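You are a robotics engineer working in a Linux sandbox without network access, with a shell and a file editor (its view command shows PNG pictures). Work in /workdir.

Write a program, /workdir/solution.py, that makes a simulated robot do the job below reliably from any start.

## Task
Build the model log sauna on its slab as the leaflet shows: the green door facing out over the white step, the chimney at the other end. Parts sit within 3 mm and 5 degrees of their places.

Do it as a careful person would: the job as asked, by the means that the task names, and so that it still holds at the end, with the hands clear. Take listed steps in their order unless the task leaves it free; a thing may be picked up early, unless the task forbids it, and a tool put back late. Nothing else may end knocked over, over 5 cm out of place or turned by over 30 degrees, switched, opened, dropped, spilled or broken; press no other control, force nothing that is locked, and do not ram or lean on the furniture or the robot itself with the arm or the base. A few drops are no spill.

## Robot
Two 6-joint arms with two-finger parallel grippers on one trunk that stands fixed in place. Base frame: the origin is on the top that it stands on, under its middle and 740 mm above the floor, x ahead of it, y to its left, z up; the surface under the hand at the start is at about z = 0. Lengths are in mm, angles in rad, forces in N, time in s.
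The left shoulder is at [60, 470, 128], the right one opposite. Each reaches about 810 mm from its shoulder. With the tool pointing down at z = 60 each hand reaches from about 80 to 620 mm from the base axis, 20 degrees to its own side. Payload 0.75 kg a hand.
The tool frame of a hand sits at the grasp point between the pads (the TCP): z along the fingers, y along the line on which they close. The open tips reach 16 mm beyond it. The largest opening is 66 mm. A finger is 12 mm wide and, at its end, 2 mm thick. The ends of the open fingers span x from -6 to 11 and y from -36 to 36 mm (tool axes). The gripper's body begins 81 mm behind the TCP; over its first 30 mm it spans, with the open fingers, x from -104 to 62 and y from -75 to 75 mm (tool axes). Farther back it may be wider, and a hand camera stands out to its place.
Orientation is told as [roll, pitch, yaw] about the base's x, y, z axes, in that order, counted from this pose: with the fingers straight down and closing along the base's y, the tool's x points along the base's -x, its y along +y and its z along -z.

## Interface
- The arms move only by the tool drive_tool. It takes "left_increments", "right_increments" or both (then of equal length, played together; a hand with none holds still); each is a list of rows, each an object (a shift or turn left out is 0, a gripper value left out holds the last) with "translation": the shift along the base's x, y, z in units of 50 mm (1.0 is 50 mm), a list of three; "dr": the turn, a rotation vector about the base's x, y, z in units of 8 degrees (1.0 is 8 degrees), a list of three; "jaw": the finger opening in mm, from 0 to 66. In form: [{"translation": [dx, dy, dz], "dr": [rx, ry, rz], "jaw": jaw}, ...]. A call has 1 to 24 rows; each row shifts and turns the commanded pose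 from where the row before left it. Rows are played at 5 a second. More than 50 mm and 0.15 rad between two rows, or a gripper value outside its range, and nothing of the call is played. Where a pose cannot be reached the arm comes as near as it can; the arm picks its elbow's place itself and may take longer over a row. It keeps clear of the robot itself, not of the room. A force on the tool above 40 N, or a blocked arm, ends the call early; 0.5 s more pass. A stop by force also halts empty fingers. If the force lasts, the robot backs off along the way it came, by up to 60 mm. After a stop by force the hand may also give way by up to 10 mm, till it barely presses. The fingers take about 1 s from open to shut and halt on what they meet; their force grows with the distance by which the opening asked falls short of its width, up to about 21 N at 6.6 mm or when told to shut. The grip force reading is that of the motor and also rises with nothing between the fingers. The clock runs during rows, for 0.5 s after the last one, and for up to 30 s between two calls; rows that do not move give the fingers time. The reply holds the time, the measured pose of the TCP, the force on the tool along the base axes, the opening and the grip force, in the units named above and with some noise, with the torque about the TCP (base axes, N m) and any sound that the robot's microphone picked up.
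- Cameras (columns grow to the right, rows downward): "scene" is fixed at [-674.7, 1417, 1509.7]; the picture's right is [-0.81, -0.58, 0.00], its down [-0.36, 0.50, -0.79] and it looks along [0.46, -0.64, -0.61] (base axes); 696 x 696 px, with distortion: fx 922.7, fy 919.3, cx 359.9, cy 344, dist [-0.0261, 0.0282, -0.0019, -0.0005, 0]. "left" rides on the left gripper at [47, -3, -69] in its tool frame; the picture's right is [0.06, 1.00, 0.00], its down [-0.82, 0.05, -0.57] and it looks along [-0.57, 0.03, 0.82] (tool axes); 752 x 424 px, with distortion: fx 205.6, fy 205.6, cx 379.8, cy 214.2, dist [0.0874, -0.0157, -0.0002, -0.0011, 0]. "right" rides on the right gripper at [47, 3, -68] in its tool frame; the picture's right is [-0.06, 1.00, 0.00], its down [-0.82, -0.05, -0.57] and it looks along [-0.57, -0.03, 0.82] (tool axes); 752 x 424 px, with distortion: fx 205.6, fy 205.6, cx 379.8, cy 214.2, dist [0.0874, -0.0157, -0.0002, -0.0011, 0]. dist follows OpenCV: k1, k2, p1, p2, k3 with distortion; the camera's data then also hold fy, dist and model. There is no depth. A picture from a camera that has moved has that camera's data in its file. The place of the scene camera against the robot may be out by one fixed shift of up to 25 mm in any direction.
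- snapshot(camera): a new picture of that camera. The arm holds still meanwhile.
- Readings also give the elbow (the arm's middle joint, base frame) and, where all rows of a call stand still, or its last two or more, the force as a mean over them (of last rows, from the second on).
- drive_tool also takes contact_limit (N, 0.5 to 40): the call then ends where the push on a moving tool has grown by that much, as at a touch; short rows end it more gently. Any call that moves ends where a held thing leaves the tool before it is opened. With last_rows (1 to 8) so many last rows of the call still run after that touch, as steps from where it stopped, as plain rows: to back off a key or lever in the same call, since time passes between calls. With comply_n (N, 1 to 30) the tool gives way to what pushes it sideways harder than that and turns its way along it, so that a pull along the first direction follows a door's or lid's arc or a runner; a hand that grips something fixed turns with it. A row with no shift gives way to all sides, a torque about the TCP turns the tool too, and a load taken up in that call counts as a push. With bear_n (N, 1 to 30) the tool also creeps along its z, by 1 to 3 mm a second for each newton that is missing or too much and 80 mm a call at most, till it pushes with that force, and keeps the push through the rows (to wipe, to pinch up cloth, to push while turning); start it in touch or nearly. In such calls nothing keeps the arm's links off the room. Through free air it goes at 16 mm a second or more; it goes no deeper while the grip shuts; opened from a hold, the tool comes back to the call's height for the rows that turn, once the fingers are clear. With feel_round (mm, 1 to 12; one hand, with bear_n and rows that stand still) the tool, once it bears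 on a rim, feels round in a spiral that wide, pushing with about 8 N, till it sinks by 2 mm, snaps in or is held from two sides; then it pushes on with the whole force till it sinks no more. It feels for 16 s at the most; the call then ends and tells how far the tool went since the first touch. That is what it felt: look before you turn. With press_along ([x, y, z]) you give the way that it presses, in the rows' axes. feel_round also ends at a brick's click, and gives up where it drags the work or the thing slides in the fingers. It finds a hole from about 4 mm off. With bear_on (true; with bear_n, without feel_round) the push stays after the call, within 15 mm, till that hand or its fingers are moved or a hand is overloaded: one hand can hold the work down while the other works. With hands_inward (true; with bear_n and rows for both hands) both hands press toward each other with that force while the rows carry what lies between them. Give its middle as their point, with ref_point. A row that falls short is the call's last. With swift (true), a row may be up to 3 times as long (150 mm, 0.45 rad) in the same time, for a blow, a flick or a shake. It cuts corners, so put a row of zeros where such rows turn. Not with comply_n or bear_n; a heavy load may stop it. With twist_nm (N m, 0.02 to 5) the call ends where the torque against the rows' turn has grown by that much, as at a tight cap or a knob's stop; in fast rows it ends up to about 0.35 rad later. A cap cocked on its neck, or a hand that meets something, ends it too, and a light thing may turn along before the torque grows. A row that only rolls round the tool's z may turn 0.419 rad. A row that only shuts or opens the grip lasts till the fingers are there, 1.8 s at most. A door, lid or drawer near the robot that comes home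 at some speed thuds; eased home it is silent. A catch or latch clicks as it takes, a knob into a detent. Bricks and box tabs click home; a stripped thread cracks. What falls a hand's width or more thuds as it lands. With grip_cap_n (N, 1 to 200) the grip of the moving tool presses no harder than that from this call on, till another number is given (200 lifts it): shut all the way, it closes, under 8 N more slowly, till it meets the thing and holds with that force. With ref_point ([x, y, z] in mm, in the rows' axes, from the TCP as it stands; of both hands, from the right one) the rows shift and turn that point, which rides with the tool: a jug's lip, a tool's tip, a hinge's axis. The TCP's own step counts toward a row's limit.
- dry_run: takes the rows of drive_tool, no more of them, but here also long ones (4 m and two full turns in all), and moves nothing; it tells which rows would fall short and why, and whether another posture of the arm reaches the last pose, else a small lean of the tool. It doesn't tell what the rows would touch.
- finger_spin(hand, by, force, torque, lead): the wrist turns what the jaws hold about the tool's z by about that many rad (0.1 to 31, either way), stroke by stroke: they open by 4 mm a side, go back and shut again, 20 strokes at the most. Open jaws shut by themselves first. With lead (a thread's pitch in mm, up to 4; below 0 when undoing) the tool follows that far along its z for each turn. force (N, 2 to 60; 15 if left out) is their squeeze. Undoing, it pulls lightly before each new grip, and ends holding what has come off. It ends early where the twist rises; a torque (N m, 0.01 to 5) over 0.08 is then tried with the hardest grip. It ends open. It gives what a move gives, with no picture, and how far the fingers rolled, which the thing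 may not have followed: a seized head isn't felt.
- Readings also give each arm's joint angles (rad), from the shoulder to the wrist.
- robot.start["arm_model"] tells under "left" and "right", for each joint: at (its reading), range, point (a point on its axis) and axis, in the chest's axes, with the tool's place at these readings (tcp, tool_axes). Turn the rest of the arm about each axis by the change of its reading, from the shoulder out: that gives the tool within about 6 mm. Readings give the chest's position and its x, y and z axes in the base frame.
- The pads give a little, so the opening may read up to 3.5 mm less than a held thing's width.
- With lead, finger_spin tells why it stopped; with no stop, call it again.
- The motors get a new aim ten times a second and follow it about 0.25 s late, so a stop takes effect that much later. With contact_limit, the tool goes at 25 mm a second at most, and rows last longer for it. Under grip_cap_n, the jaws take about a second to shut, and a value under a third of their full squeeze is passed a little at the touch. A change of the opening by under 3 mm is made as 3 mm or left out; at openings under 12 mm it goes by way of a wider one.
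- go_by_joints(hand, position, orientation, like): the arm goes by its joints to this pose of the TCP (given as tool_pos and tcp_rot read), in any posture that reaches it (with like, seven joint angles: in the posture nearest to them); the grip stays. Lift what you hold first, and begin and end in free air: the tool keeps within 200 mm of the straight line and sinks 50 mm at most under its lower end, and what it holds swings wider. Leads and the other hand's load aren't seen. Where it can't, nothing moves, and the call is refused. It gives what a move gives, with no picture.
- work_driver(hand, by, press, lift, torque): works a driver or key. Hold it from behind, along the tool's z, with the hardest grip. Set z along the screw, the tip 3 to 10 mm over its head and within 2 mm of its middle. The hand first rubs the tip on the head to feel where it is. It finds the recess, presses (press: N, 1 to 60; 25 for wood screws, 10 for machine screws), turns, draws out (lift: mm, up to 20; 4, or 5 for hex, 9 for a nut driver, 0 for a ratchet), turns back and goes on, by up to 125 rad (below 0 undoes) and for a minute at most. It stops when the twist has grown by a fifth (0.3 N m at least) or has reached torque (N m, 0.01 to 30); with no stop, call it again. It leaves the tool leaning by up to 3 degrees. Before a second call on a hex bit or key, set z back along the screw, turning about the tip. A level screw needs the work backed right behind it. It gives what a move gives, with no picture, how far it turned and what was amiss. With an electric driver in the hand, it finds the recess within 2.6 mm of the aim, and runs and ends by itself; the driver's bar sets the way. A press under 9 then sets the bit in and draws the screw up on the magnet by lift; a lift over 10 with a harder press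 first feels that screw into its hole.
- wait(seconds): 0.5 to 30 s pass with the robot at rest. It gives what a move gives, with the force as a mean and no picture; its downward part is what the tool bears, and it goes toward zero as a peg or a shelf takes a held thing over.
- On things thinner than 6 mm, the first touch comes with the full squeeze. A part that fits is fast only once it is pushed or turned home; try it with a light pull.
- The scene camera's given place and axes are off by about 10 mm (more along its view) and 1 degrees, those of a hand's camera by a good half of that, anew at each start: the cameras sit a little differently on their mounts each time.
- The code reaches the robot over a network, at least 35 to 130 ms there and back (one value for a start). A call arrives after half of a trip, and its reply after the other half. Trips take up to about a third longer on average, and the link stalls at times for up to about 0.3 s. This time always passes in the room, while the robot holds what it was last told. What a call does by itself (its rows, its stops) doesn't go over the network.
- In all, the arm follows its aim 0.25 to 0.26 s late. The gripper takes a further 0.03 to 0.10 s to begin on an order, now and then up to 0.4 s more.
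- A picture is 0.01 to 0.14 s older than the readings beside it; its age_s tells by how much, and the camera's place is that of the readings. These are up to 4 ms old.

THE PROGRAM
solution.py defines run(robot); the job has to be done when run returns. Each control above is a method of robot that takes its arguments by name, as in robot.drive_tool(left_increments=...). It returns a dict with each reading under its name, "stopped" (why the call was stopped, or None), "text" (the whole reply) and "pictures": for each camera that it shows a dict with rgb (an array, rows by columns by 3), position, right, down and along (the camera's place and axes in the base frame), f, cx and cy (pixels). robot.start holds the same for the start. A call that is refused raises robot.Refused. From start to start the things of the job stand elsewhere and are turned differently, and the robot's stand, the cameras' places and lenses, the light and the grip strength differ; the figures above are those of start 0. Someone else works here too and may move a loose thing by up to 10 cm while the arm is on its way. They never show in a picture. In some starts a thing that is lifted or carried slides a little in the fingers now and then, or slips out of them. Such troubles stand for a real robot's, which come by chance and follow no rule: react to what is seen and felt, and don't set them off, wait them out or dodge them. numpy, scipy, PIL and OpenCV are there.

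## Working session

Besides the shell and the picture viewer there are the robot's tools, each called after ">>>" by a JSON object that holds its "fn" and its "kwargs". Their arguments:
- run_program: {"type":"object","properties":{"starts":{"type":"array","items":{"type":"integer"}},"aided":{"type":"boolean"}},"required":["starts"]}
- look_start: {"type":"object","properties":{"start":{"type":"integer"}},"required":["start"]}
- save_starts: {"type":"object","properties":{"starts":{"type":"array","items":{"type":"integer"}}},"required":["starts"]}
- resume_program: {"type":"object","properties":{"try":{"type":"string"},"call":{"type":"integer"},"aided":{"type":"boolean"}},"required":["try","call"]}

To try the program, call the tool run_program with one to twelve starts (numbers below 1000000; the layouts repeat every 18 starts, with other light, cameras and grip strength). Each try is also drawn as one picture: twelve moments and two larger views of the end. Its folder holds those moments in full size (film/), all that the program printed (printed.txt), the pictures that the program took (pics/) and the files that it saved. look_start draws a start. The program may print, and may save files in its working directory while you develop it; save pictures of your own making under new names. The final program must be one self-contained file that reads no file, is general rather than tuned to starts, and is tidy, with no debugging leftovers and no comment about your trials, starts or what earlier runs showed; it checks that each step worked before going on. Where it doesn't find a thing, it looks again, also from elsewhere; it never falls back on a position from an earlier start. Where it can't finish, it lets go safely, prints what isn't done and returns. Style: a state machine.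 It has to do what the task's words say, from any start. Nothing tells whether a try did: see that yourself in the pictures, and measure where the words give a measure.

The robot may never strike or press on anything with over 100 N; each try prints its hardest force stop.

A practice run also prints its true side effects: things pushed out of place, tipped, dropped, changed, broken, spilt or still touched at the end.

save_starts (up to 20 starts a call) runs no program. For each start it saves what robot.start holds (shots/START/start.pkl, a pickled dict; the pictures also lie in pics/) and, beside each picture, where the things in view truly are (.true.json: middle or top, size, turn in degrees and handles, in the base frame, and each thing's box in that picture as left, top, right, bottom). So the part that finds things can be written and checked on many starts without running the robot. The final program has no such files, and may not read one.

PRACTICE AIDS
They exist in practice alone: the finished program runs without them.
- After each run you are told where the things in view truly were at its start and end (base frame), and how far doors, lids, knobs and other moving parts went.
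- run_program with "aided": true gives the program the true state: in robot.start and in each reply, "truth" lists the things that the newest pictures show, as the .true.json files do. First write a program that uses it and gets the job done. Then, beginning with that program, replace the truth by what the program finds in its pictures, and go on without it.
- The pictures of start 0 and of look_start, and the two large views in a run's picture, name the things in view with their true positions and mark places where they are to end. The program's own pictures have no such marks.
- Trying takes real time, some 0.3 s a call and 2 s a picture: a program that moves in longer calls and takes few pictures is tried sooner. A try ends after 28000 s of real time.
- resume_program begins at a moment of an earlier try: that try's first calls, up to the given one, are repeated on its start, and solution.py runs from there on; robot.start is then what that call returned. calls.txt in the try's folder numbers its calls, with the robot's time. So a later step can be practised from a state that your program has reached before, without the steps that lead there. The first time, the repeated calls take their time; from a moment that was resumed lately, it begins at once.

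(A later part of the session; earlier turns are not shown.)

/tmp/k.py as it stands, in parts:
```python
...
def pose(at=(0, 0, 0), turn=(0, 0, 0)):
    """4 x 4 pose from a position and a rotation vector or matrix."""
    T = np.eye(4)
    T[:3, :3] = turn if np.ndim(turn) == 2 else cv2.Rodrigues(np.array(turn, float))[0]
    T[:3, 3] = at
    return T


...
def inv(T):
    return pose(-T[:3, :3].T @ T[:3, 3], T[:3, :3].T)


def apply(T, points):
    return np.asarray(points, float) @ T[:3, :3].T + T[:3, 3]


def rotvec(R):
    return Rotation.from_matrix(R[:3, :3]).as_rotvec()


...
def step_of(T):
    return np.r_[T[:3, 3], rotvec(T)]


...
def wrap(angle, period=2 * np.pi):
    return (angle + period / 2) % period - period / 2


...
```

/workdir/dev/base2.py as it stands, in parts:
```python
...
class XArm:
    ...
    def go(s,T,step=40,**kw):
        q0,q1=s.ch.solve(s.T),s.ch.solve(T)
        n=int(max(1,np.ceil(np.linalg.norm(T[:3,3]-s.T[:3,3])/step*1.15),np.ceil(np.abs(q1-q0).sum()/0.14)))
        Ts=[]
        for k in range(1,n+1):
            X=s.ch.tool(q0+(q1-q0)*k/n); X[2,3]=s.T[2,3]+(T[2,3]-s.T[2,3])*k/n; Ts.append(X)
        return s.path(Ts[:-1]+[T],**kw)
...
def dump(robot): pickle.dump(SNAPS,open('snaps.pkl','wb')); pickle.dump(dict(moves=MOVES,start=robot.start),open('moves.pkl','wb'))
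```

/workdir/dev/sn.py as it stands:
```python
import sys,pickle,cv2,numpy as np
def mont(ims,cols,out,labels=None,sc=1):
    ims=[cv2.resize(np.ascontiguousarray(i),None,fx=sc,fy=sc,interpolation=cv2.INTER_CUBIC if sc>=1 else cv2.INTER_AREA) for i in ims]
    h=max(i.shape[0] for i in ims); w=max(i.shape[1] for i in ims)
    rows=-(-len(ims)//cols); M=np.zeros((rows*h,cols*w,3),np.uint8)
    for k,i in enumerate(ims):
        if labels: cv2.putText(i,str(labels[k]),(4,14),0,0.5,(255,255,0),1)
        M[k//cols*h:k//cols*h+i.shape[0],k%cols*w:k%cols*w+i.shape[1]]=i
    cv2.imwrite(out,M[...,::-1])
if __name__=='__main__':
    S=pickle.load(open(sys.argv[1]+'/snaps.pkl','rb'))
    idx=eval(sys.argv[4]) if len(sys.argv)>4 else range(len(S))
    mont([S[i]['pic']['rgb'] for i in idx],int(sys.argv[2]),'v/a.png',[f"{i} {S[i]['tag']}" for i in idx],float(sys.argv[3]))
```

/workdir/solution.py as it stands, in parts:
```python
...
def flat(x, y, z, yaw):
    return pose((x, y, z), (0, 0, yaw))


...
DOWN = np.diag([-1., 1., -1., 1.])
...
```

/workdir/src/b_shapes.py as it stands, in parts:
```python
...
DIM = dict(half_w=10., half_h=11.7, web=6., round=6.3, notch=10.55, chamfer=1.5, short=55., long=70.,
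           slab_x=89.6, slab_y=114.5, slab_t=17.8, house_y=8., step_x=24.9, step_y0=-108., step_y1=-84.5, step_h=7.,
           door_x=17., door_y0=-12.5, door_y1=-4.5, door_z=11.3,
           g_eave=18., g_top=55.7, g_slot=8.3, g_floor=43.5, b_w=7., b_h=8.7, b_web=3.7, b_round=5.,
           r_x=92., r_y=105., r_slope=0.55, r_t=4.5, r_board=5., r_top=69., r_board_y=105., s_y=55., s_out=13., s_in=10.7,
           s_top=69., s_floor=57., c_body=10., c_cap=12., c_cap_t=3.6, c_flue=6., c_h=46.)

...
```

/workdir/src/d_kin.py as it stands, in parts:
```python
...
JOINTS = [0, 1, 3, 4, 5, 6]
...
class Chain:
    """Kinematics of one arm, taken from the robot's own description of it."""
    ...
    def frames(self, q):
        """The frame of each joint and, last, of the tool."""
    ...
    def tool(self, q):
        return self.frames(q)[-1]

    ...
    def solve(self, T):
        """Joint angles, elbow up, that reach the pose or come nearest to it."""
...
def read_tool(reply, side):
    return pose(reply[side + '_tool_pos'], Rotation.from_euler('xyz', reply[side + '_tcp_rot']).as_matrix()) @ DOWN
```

View /workdir/v/a.png

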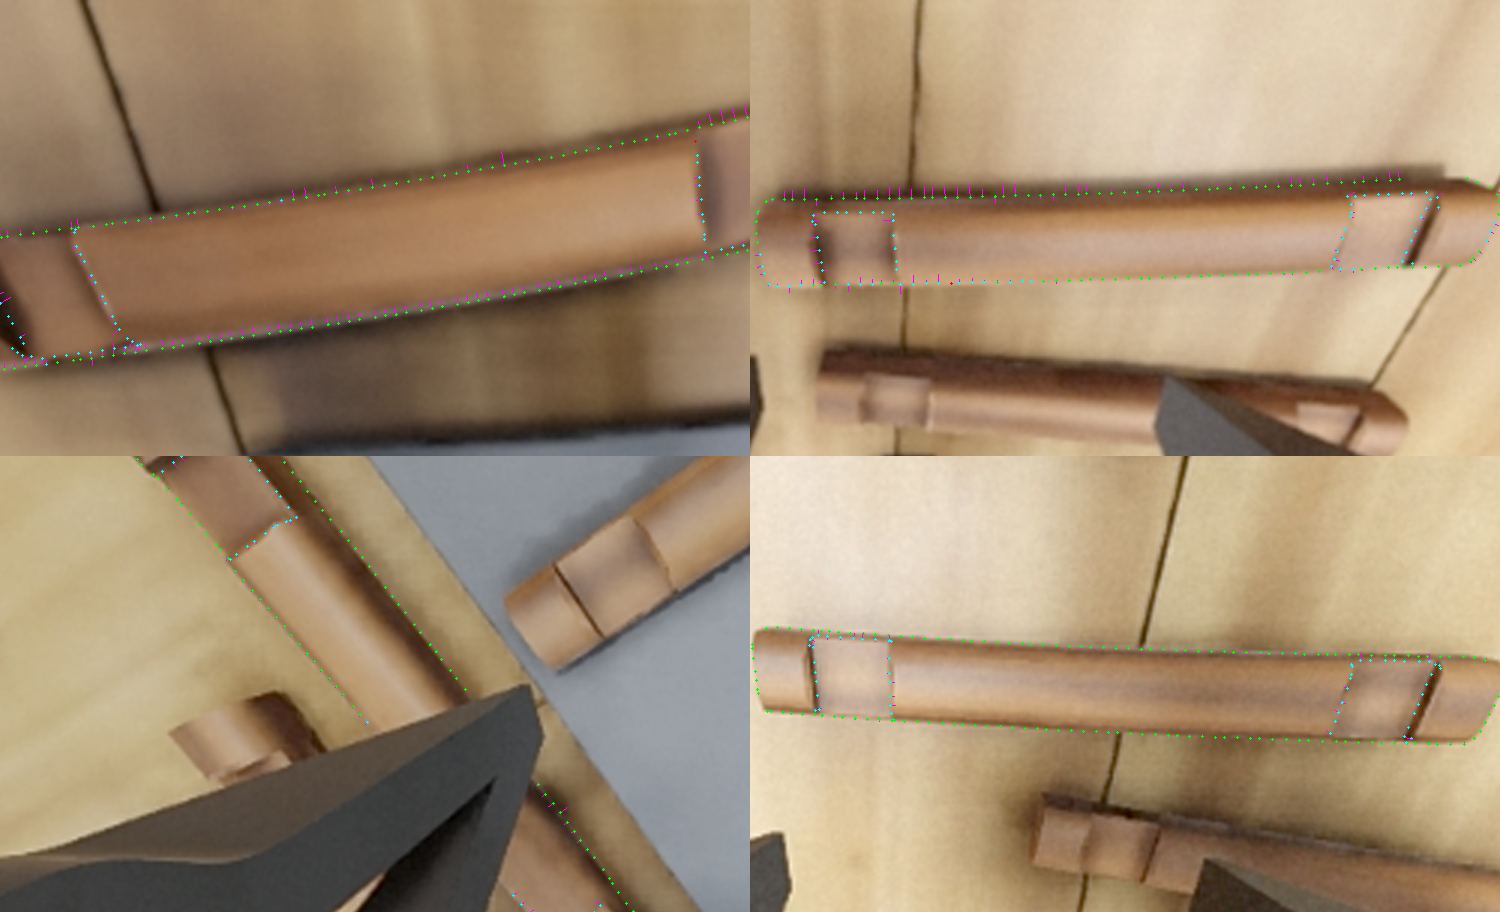

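```bash
cd /workdir && sed -i 's/slab_t=17.8/slab_t=17.9/; s/g_slot=8.3, g_floor=43.5, b_w=7., b_h=8.7, b_web=3.7, b_round=5./g_slot=8.3, g_floor=43.5, b_w=7., b_h=8.6, b_web=3.6, b_round=5.5/; s/r_x=92., r_y=105., r_slope=0.55, r_t=4.5, r_board=5., r_top=69., r_board_y=105., s_y=55., s_out=13., s_in=10.7/r_x=92.3, r_y=104.9, r_slope=0.54, r_t=4.2, r_board=5.9, r_top=68.3, r_board_y=104.9, s_y=52., s_out=12.8, s_in=10.9/; s/s_top=69./s_top=67.5/' src/b_shapes.py && cat > dev/arm1.py <<'E'
exec(open('dev/lib.py').read())
M=pickle.load(open('dev/mounts.pkl','rb'))
def torque(ch,q):
    F=ch.frames(q); masses=[((F[1][:3,3]+F[2][:3,3])/2,0.8,1),((F[2][:3,3]+F[4][:3,3])/2,0.7,2),(apply(F[6],(8,0,-110)),0.75,5)]
    t=np.zeros(6)
    for j,(T,k,s) in enumerate(zip(F,(2,1,1,2,1,2),ch.sign)):
        for p,m,last in masses:
            if j<=last: t[j]+=s*T[:3,k]@np.cross(p-T[:3,3],(0,0,-9.81*m))/1000
    return t
DATA={}
for s in(0,3,10):
    S=pickle.load(open(f'runs/006_start{s}/snaps.pkl','rb')); mv=pickle.load(open(f'runs/006_start{s}/moves.pkl','rb')); P=pickle.load(open(f'dev/poses{s}.pkl','rb'))
    for h in('left','right'):
        ch=Chain(mv['start'],h); rows=[]; prev=None
        for i in P:
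            if S[i]['hand']!=h: continue
            x=S[i]; q=P[i]['q']; Tt=P[i]['C']@inv(M[(s,h)])
            path=[ch.solve(T) for m in mv['moves'][:x['move']] if m['hand']==h for T in m['path']]
            rows.append(dict(q=q,qt=ch.solve(Tt),Tt=Tt,C=P[i]['C'],H=P[i]['H'],score=P[i]['score'],tau=torque(ch,q),qc=ch.solve(x['cmd']),path=np.array(path),tag=x['tag'],read=x['read'],qj=np.array(x['read'][h+'_joint angles'])[JOINTS]))
        DATA[(s,h)]=(ch,rows)
if __name__=='__main__':
  for key,(ch,rows) in DATA.items():
    d=np.degrees([wrap(r['qt']-r['q']) for r in rows]); print(key,'med',np.median(d,0),'mad',1.48*np.median(abs(d-np.median(d,0)),0),'score',np.percentile([r['score'] for r in rows],[0,10,50]))
  ch,rows=DATA[(0,'left')]; off=np.median([wrap(r['qt']-r['q']) for r in rows],0)
  for r in rows[:30]: print(np.degrees(wrap(r['qt']-r['q']-off)),r['tau'],np.sign(r['path'][-1]-r['path'][-2]).astype(int),round(r['score'],2))
E
python3 dev/arm1.py
```

```text
(0, 'left') med [ 1.63 -1.57  1.9  -0.86 -4.37  5.11] mad [0.17 0.53 0.86 0.13 0.86 0.22] score [0.57 0.58 0.66]
(0, 'right') med [-1.04 -0.51  0.32  2.63  0.18 -1.12] mad [0.17 0.43 0.7  0.18 0.49 0.18] score [0.42 0.47 0.61]
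(3, 'left') med [-0.32  0.06 -0.42  0.12  0.75  2.3 ] mad [0.26 0.27 0.53 0.51 0.42 0.31] score [0.41 0.54 0.65]
(3, 'right') med [-1.66 -0.82  1.    3.9  -0.07 -0.5 ] mad [0.2  0.33 0.49 0.17 0.38 0.2 ] score [0.29 0.49 0.61]
(10, 'left') med [-1.08 -0.38  0.63  2.67 -0.22  0.34] mad [0.17 0.3  0.44 0.17 0.24 0.15] score [0.37 0.57 0.65]
(10, 'right') med [ 0.57 -0.15  0.24 -0.77 -0.74 -1.38] mad [0.11 0.22 0.25 0.09 0.26 0.12] score [0.43 0.52 0.63]
[-0.14 -0.36  1.27  0.07 -0.55 -0.14] [ 0.    7.41  3.14  0.03 -0.09 -0.  ] [ 1  1 -1 -1 -1 -1] 0.74
[-0.19 -0.85  2.28  0.1  -1.23 -0.02] [ 0.    7.96  3.24 -0.02  0.03 -0.  ] [ 1  1 -1  1  1  1] 0.61
[-0.08 -0.34  1.28 -0.05 -0.62 -0.12] [ 0.    7.44  3.15  0.02 -0.07 -0.  ] [-1 -1  1  1 -1 -1] 0.69
[ 0.07  0.53 -0.56  0.01 -0.06 -0.1 ] [ 0.    6.63  3.22 -0.11  0.09  0.  ] [ 1 -1  1  1 -1  1] 0.68
[ 0.14  0.57 -0.7   0.03  0.   -0.06] [ 0.    6.32  3.17 -0.11  0.09  0.  ] [-1 -1  1  1 -1 -1] 0.68
[-0.14 -0.89  2.38 -0.02 -1.2  -0.17] [ 0.    7.75  3.17  0.02 -0.07 -0.  ] [-1  1 -1 -1  1 -1] 0.72
[-0.06 -0.63  1.93 -0.12 -0.97 -0.07] [ 0.    7.9   3.19  0.04 -0.05 -0.  ] [ 1  1  1  1 -1 -1] 0.69
[-0.13 -2.25  5.16 -0.09 -2.64 -0.15] [ 0.    8.11  3.16  0.02 -0.07 -0.  ] [-1  1 -1 -1  1  1] 0.64
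[ 0.13  0.51 -0.46 -0.15  0.04  0.15] [ 0.    7.11  3.25 -0.01  0.03 -0.  ] [ 1 -1  1  1 -1  1] 0.71
[ 0.11  0.56 -0.58 -0.06  0.19  0.16] [ 0.    7.06  3.25 -0.01  0.03 -0.  ] [-1 -1  1  0  1 -1] 0.69
[-0.02  0.19  0.07  0.02  0.03  0.02] [ 0.    6.76  3.26 -0.02  0.02 -0.  ] [-1 -1  1 -1  1 -1] 0.73
[-0.05  0.14  0.15  0.22 -0.18 -0.28] [ 0.    6.7   3.13 -0.12 -0.02 -0.  ] [-1  1  1  1 -1 -1] 0.63
[ 0.35  0.57 -0.77 -0.07  0.41  0.32] [ 0.    5.79  3.1   0.01 -0.07 -0.  ] [ 1 -1  1 -1 -1 -1] 0.66
[ 0.17  0.51 -0.49 -0.06  0.19  0.18] [ 0.    6.84  3.19 -0.05 -0.03  0.  ] [-1  1 -1  1  1  1] 0.64
[ 0.14  0.47 -0.4  -0.04  0.17  0.16] [ 0.    6.86  3.19 -0.05 -0.03  0.  ] [-1  1 -1  0  1 -1] 0.65
[-0.12 -0.17  0.93  0.21 -0.67 -0.48] [ 0.    7.29  3.08 -0.19 -0.14  0.  ] [-1  1 -1  1  1 -1] 0.58
[-0.01 -0.19  1.04 -0.02 -0.73  0.02] [ 0.    7.79  3.23 -0.05 -0.    0.  ] [ 1  1 -1 -1 -1  1] 0.67
[ 0.    0.61 -0.79  0.12  0.33 -0.04] [ 0.    6.78  3.21 -0.01  0.03 -0.  ] [-1 -1  1  1 -1  1] 0.69
[-0.09  0.11  0.26 -0.01 -0.16 -0.15] [ 0.    6.79  3.24 -0.09  0.06 -0.  ] [-1  1  1  1 -1 -1] 0.67
[-0.08  0.2   0.12 -0.   -0.07 -0.12] [ 0.    6.79  3.24 -0.09  0.06 -0.  ] [ 1  1  1 -1 -1  1] 0.66
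[ 0.03  0.29 -0.03  0.05 -0.07 -0.01] [ 0.    7.2   3.18 -0.05 -0.03  0.  ] [ 1  1 -1 -1  1 -1] 0.59
[ 0.18  0.14  0.38 -0.29 -0.31  0.29] [ 0.    7.47  3.13  0.01 -0.07 -0.  ] [ 1  1 -1 -1  1 -1] 0.78
[-0.08 -0.12  0.6  -0.27 -0.43 -0.22] [ 0.    7.04  3.42 -0.14  0.19  0.  ] [-1 -1  1  1 -1  1] 0.67
[ 0.07  0.26 -0.13  0.05 -0.02  0.15] [ 0.    6.76  3.23 -0.05 -0.01  0.  ] [ 1 -1  1 -1  1 -1] 0.68
[ 0.08  0.26 -0.17  0.05 -0.02  0.13] [ 0.    6.66  3.23 -0.05 -0.    0.  ] [ 1 -1  1  0 -1  1] 0.66
[ 0.1   0.34 -0.31  0.06  0.23  0.04] [ 0.    6.45  3.13 -0.05 -0.04  0.  ] [-1 -1  1 -1 -1 -1] 0.61
[ 0.11  0.62 -0.83  0.16  0.46  0.13] [ 0.    6.34  3.13 -0.02 -0.09 -0.  ] [ 1 -1  1  1  1 -1] 0.66
[-0.12  0.06  0.36  0.07 -0.08 -0.21] [ 0.    6.85  3.15 -0.05 -0.04  0.  ] [-1  1 -1 -1 -1  1] 0.58
[-0.07 -0.7   2.03 -0.12 -1.04 -0.08] [ 0.    8.02  3.18  0.03 -0.05 -0.  ] [ 1  1 -1  1  1 -1] 0.72
[-0.05 -0.37  1.37 -0.13 -0.73 -0.06] [ 0.    7.94  3.17  0.03 -0.07 -0.  ] [ 1 -1  1  1 -1  1] 0.69
```

```bash
cd /workdir && cat > dev/arm2.py <<'E'
__name__='x'; exec(open('dev/arm1.py').read())
from scipy.optimize import least_squares
import copy
G=dict(off=6,base=3,tilt=2,tool=3,toolr=2,link=2,comp=2,back=6,gain=6,wcomp=1)
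def model(ch,r,p):
    z=lambda k:p.get(k,np.zeros(G[k]))
    c=copy.copy(ch); c.upper=ch.upper*(1+z('link')[0]/300); c.fore=ch.fore+z('link')[1]
    q=r['q']+np.radians(z('off')+z('back')*r['dir']+z('gain')*(r['q']-r['mean']))
    q[1:3]+=np.radians(z('comp'))*(r['tau'][1:3]-r['taum'][1:3]); q[3:5]+=np.radians(z('wcomp'))*r['tau'][3:5]
    B=pose(ch.shoulder)@pose(z('base'),np.radians(np.r_[z('tilt'),0]))@pose(-ch.shoulder)
    return B@c.tool(q)@pose(z('tool'),np.radians(np.r_[z('toolr'),0]))
def fit(key,names,show=True):
    ch,rows=DATA[key]; rows=[r for r in rows if r['score']>.45]
    for r in rows: r['dir']=np.sign(r['path'][-1]-r['path'][-2]); r['mean']=np.mean([r['q'] for r in rows],0); r['taum']=np.mean([r['tau'] for r in rows],0)
    un=lambda x:dict(zip(names,np.split(x,np.cumsum([G[k] for k in names])[:-1])))
    def err(x): return np.array([step_of(inv(r['C'])@model(ch,r,un(x))@M[key]) for r in rows])
    L=[np.linalg.cholesky(np.linalg.inv(np.linalg.inv(r['H'])*4+np.diag([.3]*3+[.002]*3)**2)).T for r in rows]
    f=lambda x:np.r_[np.concatenate([l@e for l,e in zip(L,err(x))]),x/20]
    x=least_squares(f,np.zeros(sum(G[k] for k in names)),loss='soft_l1').x
    E=np.array([np.r_[model(ch,r,un(x))[:3,3]-r['Tt'][:3,3],np.degrees(rotvec(model(ch,r,un(x))@inv(r['Tt'])))] for r in rows])
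    print(key,'rms',np.sqrt((E**2).mean(0)),*[f'{k}{v}' for k,v in un(x).items() if show])
    return un(x),E
for names in eval(sys.argv[1]):
    print(names)
    for key in DATA: fit(key,names)
E
python3 dev/arm2.py "[['off'],['off','base'],['off','tool'],['off','base','tool'],['off','base','tool','comp']]"
```

```text
['off']
(0, 'left') rms [1.61 2.37 2.4  0.19 0.19 0.09] off[ 1.62 -1.29  1.74 -0.81 -4.15  5.08]
(0, 'right') rms [1.32 1.17 0.56 0.37 0.24 0.08] off[-1.   -0.55  0.47  2.59  0.12 -1.08]
(3, 'left') rms [0.52 0.64 0.54 0.24 0.36 0.05] off[-0.24 -0.06 -0.18  0.02  0.63  2.43]
(3, 'right') rms [1.57 0.94 0.61 0.17 0.18 0.05] off[-1.58 -0.73  0.83  3.91  0.12 -0.4 ]
(10, 'left') rms [0.96 0.99 0.79 0.14 0.21 0.06] off[-1.07 -0.31  0.52  2.73 -0.12  0.31]
(10, 'right') rms [0.63 0.94 0.72 0.26 0.15 0.05] off[ 0.56 -0.04  0.18 -0.76 -0.65 -1.38]
['off', 'base']
(0, 'left') rms [0.47 0.53 0.35 0.15 0.16 0.06] off[ 0.23  0.05 -0.69 -0.89 -3.2   3.72] base[-14.42  -0.34  -1.5 ]
(0, 'right') rms [0.72 1.08 0.5  0.36 0.24 0.08] off[-0.72 -0.35  0.26  2.62  0.07 -0.81] base[ 1.53 -2.29  0.54]
(3, 'left') rms [0.4  0.51 0.38 0.25 0.35 0.07] off[-0.   -0.4   0.49  0.02  0.41  2.64] base[ 2.98 -0.84  0.54]
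(3, 'right') rms [0.56 0.71 0.27 0.14 0.17 0.04] off[-1.13 -0.26 -0.07  3.96  0.45  0.09] base[ 1.66 -4.5  -0.79]
(10, 'left') rms [0.73 0.87 0.47 0.13 0.2  0.06] off[-0.94  0.07  0.4   2.75 -0.41  0.43] base[-0.12  2.05  2.44]
(10, 'right') rms [0.53 0.77 0.56 0.26 0.15 0.05] off[ 0.31  0.3  -0.06 -0.74 -0.76 -1.64] base[-2.63 -0.04  1.62]
['off', 'tool']
(0, 'left') rms [1.48 2.57 2.06 0.2  0.18 0.14] off[ 1.59 -1.13  2.5  -0.81 -5.06  5.03] tool[ 0.82 -0.66 -5.09]
(0, 'right') rms [1.32 0.96 0.53 0.37 0.24 0.07] off[-1.02 -0.53  0.48  2.59  0.09 -1.11] tool[ 0.51  0.17 -0.1 ]
(3, 'left') rms [0.47 0.57 0.56 0.25 0.36 0.06] off[-0.23 -0.05 -0.13  0.02  0.56  2.41] tool[-0.19 -0.15 -0.43]
(3, 'right') rms [1.49 0.66 0.5  0.17 0.18 0.05] off[-1.6  -0.64  0.76  3.91  0.11 -0.42] tool[ 0.95 -0.3  -0.17]
(10, 'left') rms [1.   0.6  0.74 0.14 0.21 0.06] off[-1.1  -0.29  0.67  2.72 -0.28  0.27] tool[ 0.84 -0.32 -0.62]
(10, 'right') rms [0.45 0.76 0.63 0.27 0.15 0.05] off[ 0.51  0.05  0.3  -0.76 -0.84 -1.44] tool[ 0.92  0.18 -1.26]
['off', 'base', 'tool']
(0, 'left') rms [0.43 0.47 0.35 0.15 0.16 0.06] off[ 0.25  0.02 -0.53 -0.89 -3.32  3.72] base[-14.19  -0.3   -0.51] tool[ 0.17 -0.33  0.5 ]
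(0, 'right') rms [0.56 0.86 0.47 0.36 0.24 0.08] off[-0.72 -0.35  0.23  2.62  0.1  -0.82] base[ 1.78 -2.4  -0.9 ] tool[ 0.59  0.3  -1.21]
(3, 'left') rms [0.4  0.5  0.38 0.25 0.35 0.06] off[-0.01 -0.4   0.43  0.01  0.47  2.63] base[ 2.84 -0.87 -0.91] tool[ 0.04 -0.01 -1.16]
(3, 'right') rms [0.43 0.29 0.23 0.14 0.17 0.04] off[-1.15 -0.27  0.08  3.96  0.33  0.05] base[ 2.08 -4.21 -0.45] tool[ 0.87 -0.05 -0.17]
(10, 'left') rms [0.38 0.29 0.38 0.13 0.2  0.06] off[-0.89  0.12  0.3   2.75 -0.37  0.45] base[0.41 2.85 2.26] tool[ 0.89 -0.61  0.16]
(10, 'right') rms [0.3  0.55 0.54 0.26 0.14 0.05] off[ 0.28  0.3  -0.04 -0.75 -0.78 -1.67] base[-2.42 -0.07  0.55] tool[ 0.83  0.24 -1.11]
['off', 'base', 'tool', 'comp']
(0, 'left') rms [0.42 0.4  0.38 0.14 0.14 0.06] off[ 0.21  0.26 -0.64 -0.88 -3.43  3.69] base[-14.82   0.16   0.45] tool[ 0.15 -0.29  0.2 ] comp[-0.03 -0.2 ]
(0, 'right') rms [0.55 0.79 0.4  0.35 0.23 0.07] off[-0.79 -0.1   0.27  2.64 -0.16 -0.91] base[ 1.03 -2.66  2.03] tool[ 0.65  0.28 -0.42] comp[-0.05  0.45]
(3, 'left') rms [0.42 0.48 0.37 0.25 0.35 0.06] off[-0.02 -0.3   0.38  0.02  0.43  2.62] base[ 2.64 -0.61 -0.53] tool[ 0.01 -0.01 -1.36] comp[-0.01 -0.13]
(3, 'right') rms [0.42 0.29 0.24 0.13 0.17 0.04] off[-1.13 -0.39  0.16  3.96  0.34  0.08] base[ 2.41 -3.97 -1.09] tool[ 0.89 -0.04 -0.33] comp[0.02 0.11]
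(10, 'left') rms [0.36 0.32 0.38 0.12 0.19 0.06] off[-0.86 -0.11  0.32  2.74 -0.21  0.5 ] base[0.94 2.47 0.44] tool[ 0.89 -0.6  -0.12] comp[0.04 0.05]
(10, 'right') rms [0.29 0.57 0.55 0.25 0.15 0.05] off[ 0.3   0.21  0.01 -0.75 -0.75 -1.65] base[-2.18  0.08  0.24] tool[ 0.82  0.25 -0.98] comp[0.01 0.03]
```

```bash
cd /workdir && python3 dev/arm2.py "[['off','link','tool'],['off','base','tool','toolr'],['off','base','tool','toolr','tilt'],['off','base','tool','toolr','back'],['off','base','tool','toolr','gain'],['off','base','tool','toolr','wcomp']]" | sed 's/off\[[^]]*\]//'
```

```text
['off', 'link', 'tool']
(0, 'left') rms [1.14 2.24 0.89 0.18 0.17 0.08]  link[ 2.39 -5.35] tool[ 0.59 -0.55  3.44]
(0, 'right') rms [0.92 0.97 0.45 0.37 0.25 0.07]  link[-2.01 -0.35] tool[ 0.67  0.21 -2.88]
(3, 'left') rms [0.45 0.53 0.44 0.25 0.35 0.06]  link[-0.41  1.97] tool[-0.09 -0.02 -1.01]
(3, 'right') rms [0.89 0.7  0.21 0.16 0.18 0.05]  link[-2.41 -1.46] tool[ 0.94 -0.06 -2.55]
(10, 'left') rms [0.61 0.66 0.43 0.14 0.18 0.06]  link[-1.18 -1.77] tool[ 0.92 -0.49 -2.06]
(10, 'right') rms [0.31 0.74 0.59 0.26 0.14 0.05]  link[ 0.75 -1.4 ] tool[ 0.82  0.31 -0.47]
['off', 'base', 'tool', 'toolr']
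(0, 'left') rms [0.43 0.46 0.35 0.14 0.15 0.06]  base[-14.3   -0.34  -0.63] tool[ 0.14 -0.3   0.44] toolr[0.04 0.08]
(0, 'right') rms [0.57 0.84 0.47 0.26 0.21 0.09]  base[ 1.7  -2.36 -1.12] tool[ 0.67  0.35 -1.33] toolr[ 0.07 -0.21]
(3, 'left') rms [0.32 0.42 0.36 0.13 0.13 0.05]  base[ 1.87 -0.32  0.24] tool[-0.05 -0.28 -0.74] toolr[-0.36  0.19]
(3, 'right') rms [0.38 0.28 0.23 0.11 0.14 0.04]  base[ 1.78 -4.36 -0.47] tool[ 0.84  0.13 -0.06] toolr[0.15 0.01]
(10, 'left') rms [0.36 0.29 0.38 0.12 0.16 0.05]  base[0.26 2.92 2.22] tool[ 0.89 -0.68  0.26] toolr[-0.12 -0.03]
(10, 'right') rms [0.29 0.54 0.54 0.26 0.13 0.05]  base[-2.53 -0.15  0.64] tool[ 0.82  0.27 -1.04] toolr[0.05 0.01]
['off', 'base', 'tool', 'toolr', 'tilt']
(0, 'left') rms [0.37 0.35 0.23 0.12 0.11 0.06]  base[-15.25  -0.4   -0.37] tool[ 0.25 -0.3  -0.19] toolr[0.04 0.08] tilt[-0.09  0.38]
(0, 'right') rms [0.51 0.77 0.4  0.25 0.17 0.08]  base[ 1.2  -2.52 -0.26] tool[ 0.69  0.35 -1.34] toolr[ 0.07 -0.22] tilt[0.22 0.08]
(3, 'left') rms [0.32 0.4  0.32 0.11 0.12 0.05]  base[ 1.72 -0.39  0.55] tool[-0.05 -0.25 -0.78] toolr[-0.34  0.18] tilt[0.12 0.23]
(3, 'right') rms [0.37 0.28 0.25 0.08 0.12 0.04]  base[ 1.83 -4.6  -0.77] tool[ 0.82  0.15 -0.34] toolr[0.15 0.03] tilt[ 0.43 -0.39]
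(10, 'left') rms [0.28 0.3  0.2  0.07 0.1  0.04]  base[0.48 3.05 0.39] tool[ 0.9  -0.66 -0.24] toolr[-0.16 -0.01] tilt[-0.12 -0.42]
(10, 'right') rms [0.27 0.54 0.52 0.22 0.11 0.05]  base[-2.48 -0.34  0.67] tool[ 0.75  0.3  -0.59] toolr[0.07 0.03] tilt[ 0.21 -0.29]
['off', 'base', 'tool', 'toolr', 'back']
(0, 'left') rms [0.43 0.46 0.32 0.14 0.15 0.06]  base[-14.3   -0.37  -0.88] tool[ 0.15 -0.32  0.25] toolr[0.04 0.08] back[-0.    0.01  0.    0.    0.   -0.  ]
(0, 'right') rms [0.56 0.84 0.47 0.26 0.21 0.09]  base[ 1.67 -2.35 -1.21] tool[ 0.67  0.34 -1.41] toolr[ 0.07 -0.21] back[-0.    0.01  0.01  0.01  0.01 -0.01]
(3, 'left') rms [0.32 0.41 0.36 0.13 0.13 0.05]  base[ 1.87 -0.32  0.22] tool[-0.06 -0.28 -0.79] toolr[-0.36  0.19] back[ 0.   -0.   -0.    0.    0.   -0.01]
(3, 'right') rms [0.38 0.27 0.22 0.11 0.14 0.04]  base[ 1.84 -4.35 -0.48] tool[ 0.84  0.13 -0.15] toolr[0.14 0.01] back[-0.   -0.   -0.01 -0.   -0.    0.01]
(10, 'left') rms [0.36 0.28 0.38 0.12 0.16 0.05]  base[0.26 2.92 2.09] tool[ 0.89 -0.66  0.1 ] toolr[-0.12 -0.03] back[-0.01  0.01  0.01  0.    0.01 -0.02]
(10, 'right') rms [0.28 0.55 0.54 0.25 0.13 0.05]  base[-2.54 -0.17  0.51] tool[ 0.82  0.28 -1.21] toolr[0.05 0.  ] back[-0.01  0.    0.01  0.01  0.02  0.01]
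['off', 'base', 'tool', 'toolr', 'gain']
(0, 'left') rms [0.43 0.35 0.37 0.13 0.12 0.06]  base[-14.59   0.12  -2.27] tool[ 0.19 -0.28 -0.99] toolr[0.05 0.08] gain[ 0.09  0.06  0.17  0.31  0.1  -0.  ]
(0, 'right') rms [0.53 0.8  0.4  0.26 0.2  0.07]  base[ 0.57 -2.7   1.37] tool[ 0.66  0.32 -1.25] toolr[ 0.07 -0.21] gain[-0.08 -0.32 -0.11  0.05 -0.04 -0.01]
(3, 'left') rms [0.32 0.4  0.37 0.13 0.13 0.05]  base[ 1.96 -0.27 -0.22] tool[-0.05 -0.28 -0.71] toolr[-0.35  0.19] gain[ 0.07  0.05  0.06  0.13 -0.04 -0.  ]
(3, 'right') rms [0.38 0.26 0.2  0.1  0.14 0.04]  base[ 1.72 -4.1  -1.47] tool[ 0.85  0.17 -1.06] toolr[0.15 0.01] gain[-0.07 -0.08 -0.14  0.22 -0.1   0.01]
(10, 'left') rms [0.34 0.31 0.38 0.12 0.15 0.05]  base[0.53 2.8  0.42] tool[ 0.89 -0.66 -0.86] toolr[-0.12 -0.03] gain[-0.07  0.12  0.02  0.19  0.15 -0.02]
(10, 'right') rms [0.27 0.58 0.54 0.26 0.12 0.05]  base[-2.81 -0.53  0.89] tool[ 0.78  0.29 -0.92] toolr[0.06 0.01] gain[-0.15  0.    0.03 -0.05  0.1  -0.  ]
['off', 'base', 'tool', 'toolr', 'wcomp']
(0, 'left') rms [0.43 0.46 0.35 0.14 0.15 0.06]  base[-14.29  -0.35  -0.96] tool[ 0.12 -0.3   0.11] toolr[0.04 0.07] wcomp[-0.12]
(0, 'right') rms [0.57 0.84 0.47 0.26 0.21 0.09]  base[ 1.7  -2.36 -1.21] tool[ 0.66  0.35 -1.42] toolr[ 0.07 -0.21] wcomp[-0.03]
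(3, 'left') rms [0.32 0.42 0.36 0.13 0.13 0.05]  base[ 1.86 -0.32  0.2 ] tool[-0.06 -0.28 -0.77] toolr[-0.36  0.19] wcomp[-0.01]
(3, 'right') rms [0.38 0.28 0.23 0.11 0.14 0.04]  base[ 1.77 -4.35 -0.91] tool[ 0.82  0.13 -0.48] toolr[0.15 0.  ] wcomp[-0.14]
(10, 'left') rms [0.35 0.29 0.38 0.12 0.16 0.05]  base[0.24 2.92 1.54] tool[ 0.85 -0.68 -0.36] toolr[-0.12 -0.05] wcomp[-0.24]
(10, 'right') rms [0.29 0.54 0.54 0.26 0.13 0.05]  base[-2.54 -0.15  0.41] tool[ 0.8   0.27 -1.26] toolr[ 0.05 -0.  ] wcomp[-0.09]
```

```bash
cd /workdir && cat > dev/arm3.py <<'E'
__name__='x'; exec(open('dev/arm1.py').read())
def feats(ch,q):
    F=ch.frames(q); pts=[(F[2][:3,3],1),(F[4][:3,3],2),(F[6][:3,3],5)]
    out=np.zeros((6,6))
    for j,(T,k,s) in enumerate(zip(F,(2,1,1,2,1,2),ch.sign)):
        ax=s*T[:3,k]; g=np.array([0,0,-1.])
        vs=[(F[2][:3,3]-F[1][:3,3])/300*(j<=1),(F[4][:3,3]-F[2][:3,3])/300*(j<=2),F[6][:3,2],F[6][:3,0],F[6][:3,1]]
        out[j,:5]=[ax@np.cross(v,g) for v in vs]; out[j,5]=1
    return out
for key,(ch,rows) in DATA.items():
    print(key)
    E=np.array([wrap(r['qc']-r['q']) for r in rows])*1000; X=np.array([feats(ch,r['q']) for r in rows])
    for j in range(6):
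        best=None
        for b in np.arange(0,16,.5):
            u=[]
            for r in rows:
                p=r['path'][:,j]*1000; y=p[0]
                for c in p: y=min(max(y,c-b),c+b)
                u.append((p[-1]-y)/max(b,1e-6))
            A=np.c_[X[:,j],u]; w=np.linalg.lstsq(np.r_[A,np.eye(7)*.03],np.r_[E[:,j],np.zeros(7)],rcond=None)[0]; res=E[:,j]-A@w
            if best is None or res.std()<best[0]: best=(res.std(),b,w,res)
        print('  j',j,'rms %.2f b %.1f'%best[:2],best[2],'range',E[:,j].min().round(1),E[:,j].max().round(1))
E
python3 dev/arm3.py
```

```text
(0, 'left')
  j 0 rms 10.48 b 9.0 [ 0.    0.    0.    0.    0.   -2.99  5.92] range -28.7 17.6
  j 1 rms 4.46 b 5.5 [-27.5  -18.54  15.89 -12.78 -16.83  16.99  10.73] range -45.3 24.3
  j 2 rms 9.99 b 15.5 [   0.    128.21   -8.74   18.05   25.84 -109.7     6.9 ] range -31.2 52.8
  j 3 rms 2.37 b 15.5 [  0.     0.   -12.9  -12.18 -19.66   2.56   1.66] range -25.1 32.5
  j 4 rms 6.90 b 0.5 [  0.     0.    -1.39 -17.92 -26.13 -27.22   0.59] range -50.2 15.3
  j 5 rms 11.80 b 0.5 [   0.      0.     -0.   -416.99    6.65   -7.66    2.49] range -44.9 18.8
(0, 'right')
  j 0 rms 6.69 b 10.0 [0.   0.   0.   0.   0.   0.66 6.66] range -17.1 15.4
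  j 1 rms 6.56 b 13.5 [-20.21 -88.25  -1.91  -8.34  15.53  88.62  11.69] range -31.2 28.9
  j 2 rms 11.04 b 2.5 [   0.   -227.71  -42.27   14.25  -23.86  227.85    5.97] range -55.6 35.2
  j 3 rms 2.67 b 7.5 [  0.     0.   -28.34  -9.19  20.11   1.76   1.48] range -23.3 40.0
  j 4 rms 9.86 b 15.5 [  0.     0.    16.29 -13.36  27.58 -22.99   2.24] range -58.8 27.2
  j 5 rms 7.38 b 7.5 [   0.      0.      0.   -279.22  -27.92   -0.21    4.36] range -26.6 23.9
(3, 'left')
  j 0 rms 9.48 b 5.5 [ 0.    0.    0.    0.    0.   -1.02  5.22] range -23.1 19.4
  j 1 rms 3.30 b 10.5 [ -14.92 -152.71   12.69  -18.17  -13.38  139.1    11.82] range -52.2 12.5
  j 2 rms 6.90 b 15.5 [   0.    206.26    6.98   28.48   20.71 -184.06    7.98] range -31.0 57.6
  j 3 rms 2.94 b 0.5 [  0.     0.   -41.17 -17.86 -17.32  -1.02   0.95] range -27.0 43.4
  j 4 rms 5.59 b 0.5 [  0.     0.   -23.03 -25.87 -23.28 -27.23   3.1 ] range -56.9 23.8
  j 5 rms 8.49 b 3.5 [   0.      0.     -0.   -378.94   44.31   -5.42    0.44] range -43.4 18.5
(3, 'right')
  j 0 rms 8.08 b 6.0 [0.   0.   0.   0.   0.   1.94 5.01] range -15.8 20.8
  j 1 rms 4.39 b 10.0 [-13.04 -51.51  17.56 -10.85  11.06  43.05  10.86] range -33.1 19.2
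  j 2 rms 7.41 b 5.5 [  0.   -23.65 -26.38  17.31 -17.55  35.86   6.72] range -47.6 31.8
  j 3 rms 2.16 b 2.0 [  0.     0.   -27.72 -14.64  18.5    0.48   0.6 ] range -25.3 32.4
  j 4 rms 4.83 b 0.5 [  0.     0.     3.44 -21.17  24.88 -26.08   1.75] range -43.1 27.8
  j 5 rms 7.46 b 7.0 [   0.      0.      0.   -377.55  -21.25   -5.56    4.75] range -46.1 19.2
(10, 'left')
  j 0 rms 9.19 b 13.0 [0.   0.   0.   0.   0.   0.27 1.58] range -18.1 22.5
  j 1 rms 3.84 b 8.0 [ -13.36 -108.83    0.17   -9.97  -11.72   99.32   10.43] range -35.9 15.6
  j 2 rms 5.31 b 4.5 [ 0.    4.53  5.28 16.75 20.8  -0.14  6.88] range -36.8 19.6
  j 3 rms 2.86 b 0.5 [  0.     0.   -33.13 -15.8  -17.73   0.46   0.42] range -25.9 39.2
  j 4 rms 4.68 b 1.5 [  0.     0.   -12.29 -20.57 -23.19 -15.53   2.02] range -29.6 23.4
  j 5 rms 10.70 b 9.0 [   0.      0.      0.   -408.62   12.59   -1.63    0.3 ] range -36.8 22.4
(10, 'right')
  j 0 rms 7.85 b 0.5 [ 0.    0.    0.    0.    0.   -2.3   3.75] range -25.6 12.5
  j 1 rms 5.12 b 7.5 [  -9.35 -138.46   23.29  -10.22   13.67  127.73   10.87] range -42.7 23.1
  j 2 rms 8.72 b 0.5 [  0.    -6.35  -4.11  15.54 -23.45  17.03   4.12] range -41.7 37.0
  j 3 rms 3.03 b 0.5 [  0.     0.   -25.83 -12.8   22.88   1.19   0.78] range -26.4 42.0
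  j 4 rms 6.45 b 15.5 [  0.     0.   -24.3  -18.54  28.56 -25.24  -1.41] range -51.8 23.6
  j 5 rms 10.20 b 0.5 [   0.      0.      0.   -237.54  -16.82   -9.02    0.67] range -45.9 16.9
```

```bash
cd /workdir && cat > dev/arm4.py <<'E'
exec(open('dev/lib.py').read())
s=3;h='left'
mv=pickle.load(open(f'runs/006_start{s}/moves.pkl','rb')); S=pickle.load(open(f'runs/006_start{s}/snaps.pkl','rb')); ch=Chain(mv['start'],h)
snap={x['move']:x for x in S if x['hand']==h}; qp=ch.solve(read_tool(mv['start'],h))
np.set_printoptions(precision=0,suppress=True,linewidth=250,formatter={'float':lambda v:'%5.0f'%v})
for k,m in enumerate(mv['moves'][:48]):
    if m['hand']!=h: continue
    qc=ch.solve(m['path'][-1]); T=read_tool(m['read'],h); q=ch.solve(T)
    ex=''
    if k+1 in snap: T2=read_tool(snap[k+1]['read'],h); ex=(ch.solve(T2)-q)*1000
    print('%2d'%len(m['path']),'dq',(qc-qp)*1000,'e',(qc-q)*1000,'ep',m['path'][-1][:3,3]-T[:3,3],'creep',ex,'' if m['ok'] else 'X'); qp=qc
E
python3 dev/arm4.py
```

```text
26 dq [ -900  -876   757    -0    97  -895] e [    9    -6    31   -12   -20     5] ep [   -2     1    -8] creep  
15 dq [  433   562  -194   253   178   446] e [   12    16     2    -5   -14    -2] ep [    2    -3    -6] creep  
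 1 dq [    0     0     0     0     0     0] e [   11    15     4    -6   -15    -3] ep [    1    -2    -6] creep [    1    -1    -0    -1    -1     1] 
 1 dq [    0     0     0     0     0     0] e [    9    14     5    -4   -14    -5] ep [    1    -2    -6] creep [    0     0    -1     0     0     0] 
 1 dq [    0     0     0     0     0     0] e [    9    13     6    -5   -14    -9] ep [    1    -2    -6] creep [    0     0    -0     0    -0     0] 
 1 dq [    0     0     0     0     0     0] e [    9    13     7    -6   -14    -7] ep [    1    -2    -6] creep [    0     0    -1     0     0     1] 
 1 dq [    0     0     0     0     0     0] e [    8    14     8    -6   -13    -9] ep [    1    -1    -6] creep  
37 dq [  691   679  -829  -188  -528  2240] e [   -4   -15    27    22   -50    -5] ep [   -0    -5     1] creep [    1     2    -4    -2     1     1] 
 2 dq [    0    -4   -77    -1    80     5] e [   -5   -21    35    23   -50    -4] ep [   -1    -3     1] creep  
21 dq [  -45   227  -212   -64   117 -2145] e [   -2    12   -29    -7    11    -4] ep [    4    -2     2] creep [   -1     2    -3     1     0    -2] 
 2 dq [    0     6   -95     0    89     0] e [   -2    12   -30    -6    12    -2] ep [    3    -1     2] creep  
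12 dq [  -34  -322   511     0  -190   499] e [   -7   -18     3     4     0     4] ep [    2     2     8] creep [   -1    -1     2     0    -1     1] 
 2 dq [    0    -7   -72     0    79     0] e [   -6   -18   -15     4     3     3] ep [    3    -1    14] creep  
17 dq [  117  -132   269    36  -199  1570] e [   -4   -34    38    25   -46    -7] ep [   -3    -1     5] creep [    0    -3     5     1    -4     2] 
 1 dq [  -11   -40    45     1    -5   -11] e [  -15   -34    39    24   -43   -20] ep [    2     2     5] creep [    0     0     1    -1     1     0] 
34 dq [ -170   447  -621   -37   235 -3193] e [    5    -5     3   -25   -20     0] ep [    4    -2     2] creep [   -0     1    -2    -0     1    -0] 
 2 dq [    0     8   -98     0    90     0] e [    5   -13    14   -24   -20     1] ep [    3    -0     3] creep  
12 dq [  231   -50    20     0    31  1254] e [    4   -20   -10    -2     1     2] ep [   -1    -2    14] creep [    0    -6     8    -1   -14    -1] 
27 dq [  -61  -255   598   139  -618  2008] e [  -14   -31    28    32   -38   -17] ep [    3    -0    10] creep [   -0    -0    -0     1     3     3] 
 2 dq [    0   -17   -57    -5    73    11] e [  -13   -38    21    27   -41   -19] ep [    4    -2    16] creep  
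16 dq [   16   -25   -75  -134   377 -1544] e [    1   -17    -9     7    -1   -16] ep [   -1    -2    11] creep [   -1    -1    -0     2    -0    -2] 
 1 dq [    7   -18    46     0   -27     7] e [    3   -17     8     7    -6    -8] ep [   -3    -0     6] creep [    2    -1     1    -1    -1     1] 
13 dq [ -138   107   -64     0   -43  1460] e [  -14   -11    15    23   -37    -3] ep [    4    -2     1] creep [   -0    -0     0    -0    -1     4] 
 2 dq [    0    -8   -70     0    78     0] e [  -13   -19    18    22   -35    -7] ep [    3    -1     4] creep  
20 dq [   42   134  -148   151   245 -2019] e [    8    10   -21    -2     8    -9] ep [   -2    -4     1] creep [    0     0    -0     1    -1     0] 
 2 dq [    0     2   -88     3    84    13] e [    7     6   -20    -1     8     1] ep [   -2    -3     3] creep  
15 dq [    5  -197   261  -155  -294 -1089] e [   12   -37    32   -25   -30     1] ep [   -2     1     8] creep [   -0    -3     6     1    -7    -2] 
27 dq [  126   169  -108     0   -61  3293] e [   -2   -22    33    23   -49    -0] ep [   -2    -4     2] creep [   -0    -0     0     1    -2     1] 
 2 dq [   10   -47    65     0   -18    10] e [   -2   -45    44    21   -47    -1] ep [   -3    -1    10] creep [    0    -1     1     0    -0     0] 
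 2 dq [    0    -5   -75     0    80     0] e [   -3   -48    31    23   -44    -3] ep [   -2    -3    15] creep  
21 dq [ -262   152  -151   265   182 -1835] e [   -5     5   -12     9     3   -15] ep [    2    -1     1] creep [   -1    -1     2     0    -9    -7] 
 2 dq [    0     6   -94     5    85    24] e [   -5    10   -21     9    12     1] ep [    2    -1     1] creep  
11 dq [   50     4   104  -270  -288  -779] e [   12     2    -5   -15     1     1] ep [   -3    -2     1] creep [    1     1    -0    -3     0     1] 
 2 dq [    0     3   -89     0    86    -0] e [   10     2   -15   -11     1    -1] ep [   -2    -4     4] creep  
11 dq [  219     5   110     0  -115  1000] e [    2     0   -17     6    12     6] ep [   -2    -2     5] creep [    1     1    -1    -2     2     3] 
 2 dq [    0    -2   -80     0    82     0] e [    1    -0   -27     8    12     3] ep [   -1    -3     8] creep  
13 dq [ -213  -227   344   102  -160   746] e [  -13   -29    21    23   -22    -8] ep [    2     1     9] creep [   -0    -1     2    -0    -1     2] 
 1 dq [   -5   -11    34     1   -22    -7] e [  -15   -28    21    24   -22   -16] ep [    3     2     9] creep [   -1     0    -0    -0     0     1] 
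 2 dq [    0    -7   -72    -1    78     8] e [  -14   -32     7    23   -19    -8] ep [    3    -0    14] creep  
11 dq [  -40   178   -99  -102   -36 -1005] e [   -8    10   -22     4     1   -12] ep [    5    -2     1] creep [   -1    -1     1     1    -4    -3] 
 2 dq [    0    -9   -68     0    77     0] e [   -7     2   -19     3     6    -9] ep [    4    -1     5] creep  
 3 dq [  123  -106     5     0   100    26] e [    3   -20   -11     3    11    -0] ep [   -2    -0    14] creep [   -0    -1     0     1     0    -0] 
22 dq [  -92  -256   479   180  -478  1525] e [  -14   -32    30    33   -35   -16] ep [    1     1     8] creep [   -2    -1     2     3    -2    -2] 
31 dq [  170   384  -420  -180   291 -2885] e [   14    -2    -4   -20   -14     0] ep [   -1    -5     2] creep [    1     1    -2    -2     1     1] 
 1 dq [   -2   -20    33     0   -13    -2] e [   11   -24    16   -19   -20    -0] ep [   -2    -2     8] creep [    0    -0     2     0    -1     0] 
 2 dq [    0   -11   -64     0    75     0] e [   11   -32    -2   -19   -15    -0] ep [   -0    -5    18] creep  
25 dq [  -50   -91   134     0   -43  3057] e [  -11   -38    31    20   -30    -2] ep [    1     1    10] creep [   -0    -1     2     0    -1     2] 
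```

```bash
cd /workdir && cat > dev/ex5.py <<'E'
def run(robot):
    A={h:XArm(robot,h) for h in('left','right')}
    try:
        for h,sg in(('left',1),('right',-1)): A[h].go(flat(230,sg*470,250,0)@DOWN)
        for h,sg in(('left',1),('right',-1)):
            a=A[h]
            T=flat(280,sg*40,110,0 if sg>0 else np.pi/2)@DOWN
            a.go(T); q0=a.ch.solve(T); d=np.array([1,1,-1,1,1,1.])*1e-3
            seq=list(range(0,36,3))+list(range(36,-36,-3))+list(range(-36,0,3))+[0]*4+list(range(0,24,1))
            for v in seq: a.path([a.ch.tool(q0+d*v)])
            for v0,v1 in((23,-20),(-20,20),(20,-20),(-20,20)): a.path([a.ch.tool(q0+d*v) for v in np.linspace(v0,v1,9)[1:]])
            for v in(-20,20,-20,20): a.path([a.ch.tool(q0+d*v)])
            a.go(flat(230,sg*470,250,0)@DOWN)
    finally: dump(robot)
E
cat src/[a-d]_*.py dev/base2.py dev/ex5.py > solution.py
```

```text
(no output)
```

>>> {"fn": "run_program", "kwargs": {"starts": [3,0]}}

```text
start 3: the program ran to its end; ended at 193 s after 180 calls; force stops 0; side effects: none; picture: runs/007_start3/film.png
truly, at the start (base frame, mm): slate slab middle [308.0, -30.0, 15.0], turned -88.0 degrees; long log middle [256.0, 130.0, 12.0], turned -12.0 degrees; long log middle [263.0, -154.0, 12.0], turned 2.0 degrees; door log middle [159.0, 342.0, 12.0], turned -3.0 degrees; short log middle [247.0, -380.0, 12.0], turned 113.0 degrees; long log middle [373.0, 206.0, 12.0], turned 7.0 degrees; long log middle [322.0, -206.0, 12.0], turned -4.0 degrees; door log middle [299.0, 388.0, 12.0], turned -95.0 degrees; short log middle [359.0, -461.0, 12.0], turned 90.0 degrees; long log middle [360.0, 263.0, 12.0], turned 1.0 degrees; long log middle [347.0, -253.0, 12.0], turned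 -3.0 degrees; gable middle [418.0, 380.0, 28.0], turned -85.0 degrees; gable middle [420.0, -370.0, 28.0], turned -88.0 degrees; ridge beam middle [512.0, 241.0, 9.0], turned 102.0 degrees; model roof middle [590.0, -302.0, 34.0], turned -71.0 degrees; model chimney middle [504.0, 82.0, 23.0], turned -152.0 degrees
truly, at the end (base frame, mm): slate slab middle [308.0, -30.0, 15.0], turned -88.0 degrees; long log middle [256.0, 130.0, 12.0], turned -12.0 degrees; long log middle [263.0, -154.0, 12.0], turned 2.0 degrees; door log middle [159.0, 342.0, 12.0], turned -3.0 degrees; short log middle [247.0, -380.0, 12.0], turned 113.0 degrees; long log middle [373.0, 206.0, 12.0], turned 7.0 degrees; long log middle [322.0, -206.0, 12.0], turned -4.0 degrees; door log middle [299.0, 388.0, 12.0], turned -95.0 degrees; short log middle [359.0, -461.0, 12.0], turned 90.0 degrees; long log middle [360.0, 263.0, 12.0], turned 1.0 degrees; long log middle [347.0, -253.0, 12.0], turned -3.0 degrees; gable middle [418.0, 380.0, 28.0], turned -85.0 degrees; gable middle [420.0, -370.0, 28.0], turned -88.0 degrees; ridge beam middle [512.0, 241.0, 9.0], turned 102.0 degrees; model roof middle [590.0, -302.0, 34.0], turned -71.0 degrees; model chimney middle [504.0, 82.0, 23.0], turned -152.0 degrees

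start 0: the program ran to its end; ended at 184 s after 180 calls; force stops 0; side effects: none; picture: runs/007_start0/film.png
truly, at the start (base frame, mm): slate slab middle [308.0, 8.0, 15.0], turned -90.0 degrees; long log middle [339.0, 133.0, 12.0], turned 1.0 degrees; long log middle [375.0, -120.0, 12.0], turned 6.0 degrees; door log middle [249.0, 363.0, 12.0], turned 6.0 degrees; short log middle [235.0, -362.0, 12.0], turned 37.0 degrees; long log middle [249.0, 196.0, 12.0], turned 12.0 degrees; long log middle [300.0, -189.0, 12.0], turned -8.0 degrees; door log middle [359.0, 375.0, 12.0], turned -90.0 degrees; short log middle [364.0, -402.0, 12.0], turned -81.0 degrees; long log middle [310.0, 261.0, 12.0], turned 0.0 degrees; long log middle [275.0, -250.0, 12.0], turned 5.0 degrees; gable middle [416.0, 371.0, 28.0], turned -103.0 degrees; gable middle [539.0, -430.0, 28.0], turned 158.0 degrees; ridge beam middle [470.0, 241.0, 9.0], turned -92.0 degrees; model roof middle [592.0, -254.0, 34.0], turned -93.0 degrees; model chimney middle [478.0, 63.0, 23.0], turned 79.0 degrees
truly, at the end (base frame, mm): slate slab middle [308.0, 8.0, 15.0], turned -90.0 degrees; long log middle [339.0, 133.0, 12.0], turned 1.0 degrees; long log middle [375.0, -120.0, 12.0], turned 6.0 degrees; door log middle [249.0, 363.0, 12.0], turned 6.0 degrees; short log middle [235.0, -362.0, 12.0], turned 37.0 degrees; long log middle [249.0, 196.0, 12.0], turned 12.0 degrees; long log middle [300.0, -189.0, 12.0], turned -8.0 degrees; door log middle [359.0, 375.0, 12.0], turned -90.0 degrees; short log middle [364.0, -402.0, 12.0], turned -81.0 degrees; long log middle [310.0, 261.0, 12.0], turned 0.0 degrees; long log middle [275.0, -250.0, 12.0],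 turned 5.0 degrees; gable middle [416.0, 371.0, 28.0], turned -103.0 degrees; gable middle [539.0, -430.0, 28.0], turned 158.0 degrees; ridge beam middle [470.0, 241.0, 9.0], turned -92.0 degrees; model roof middle [592.0, -254.0, 34.0], turned -93.0 degrees; model chimney middle [478.0, 63.0, 23.0], turned 79.0 degrees
```

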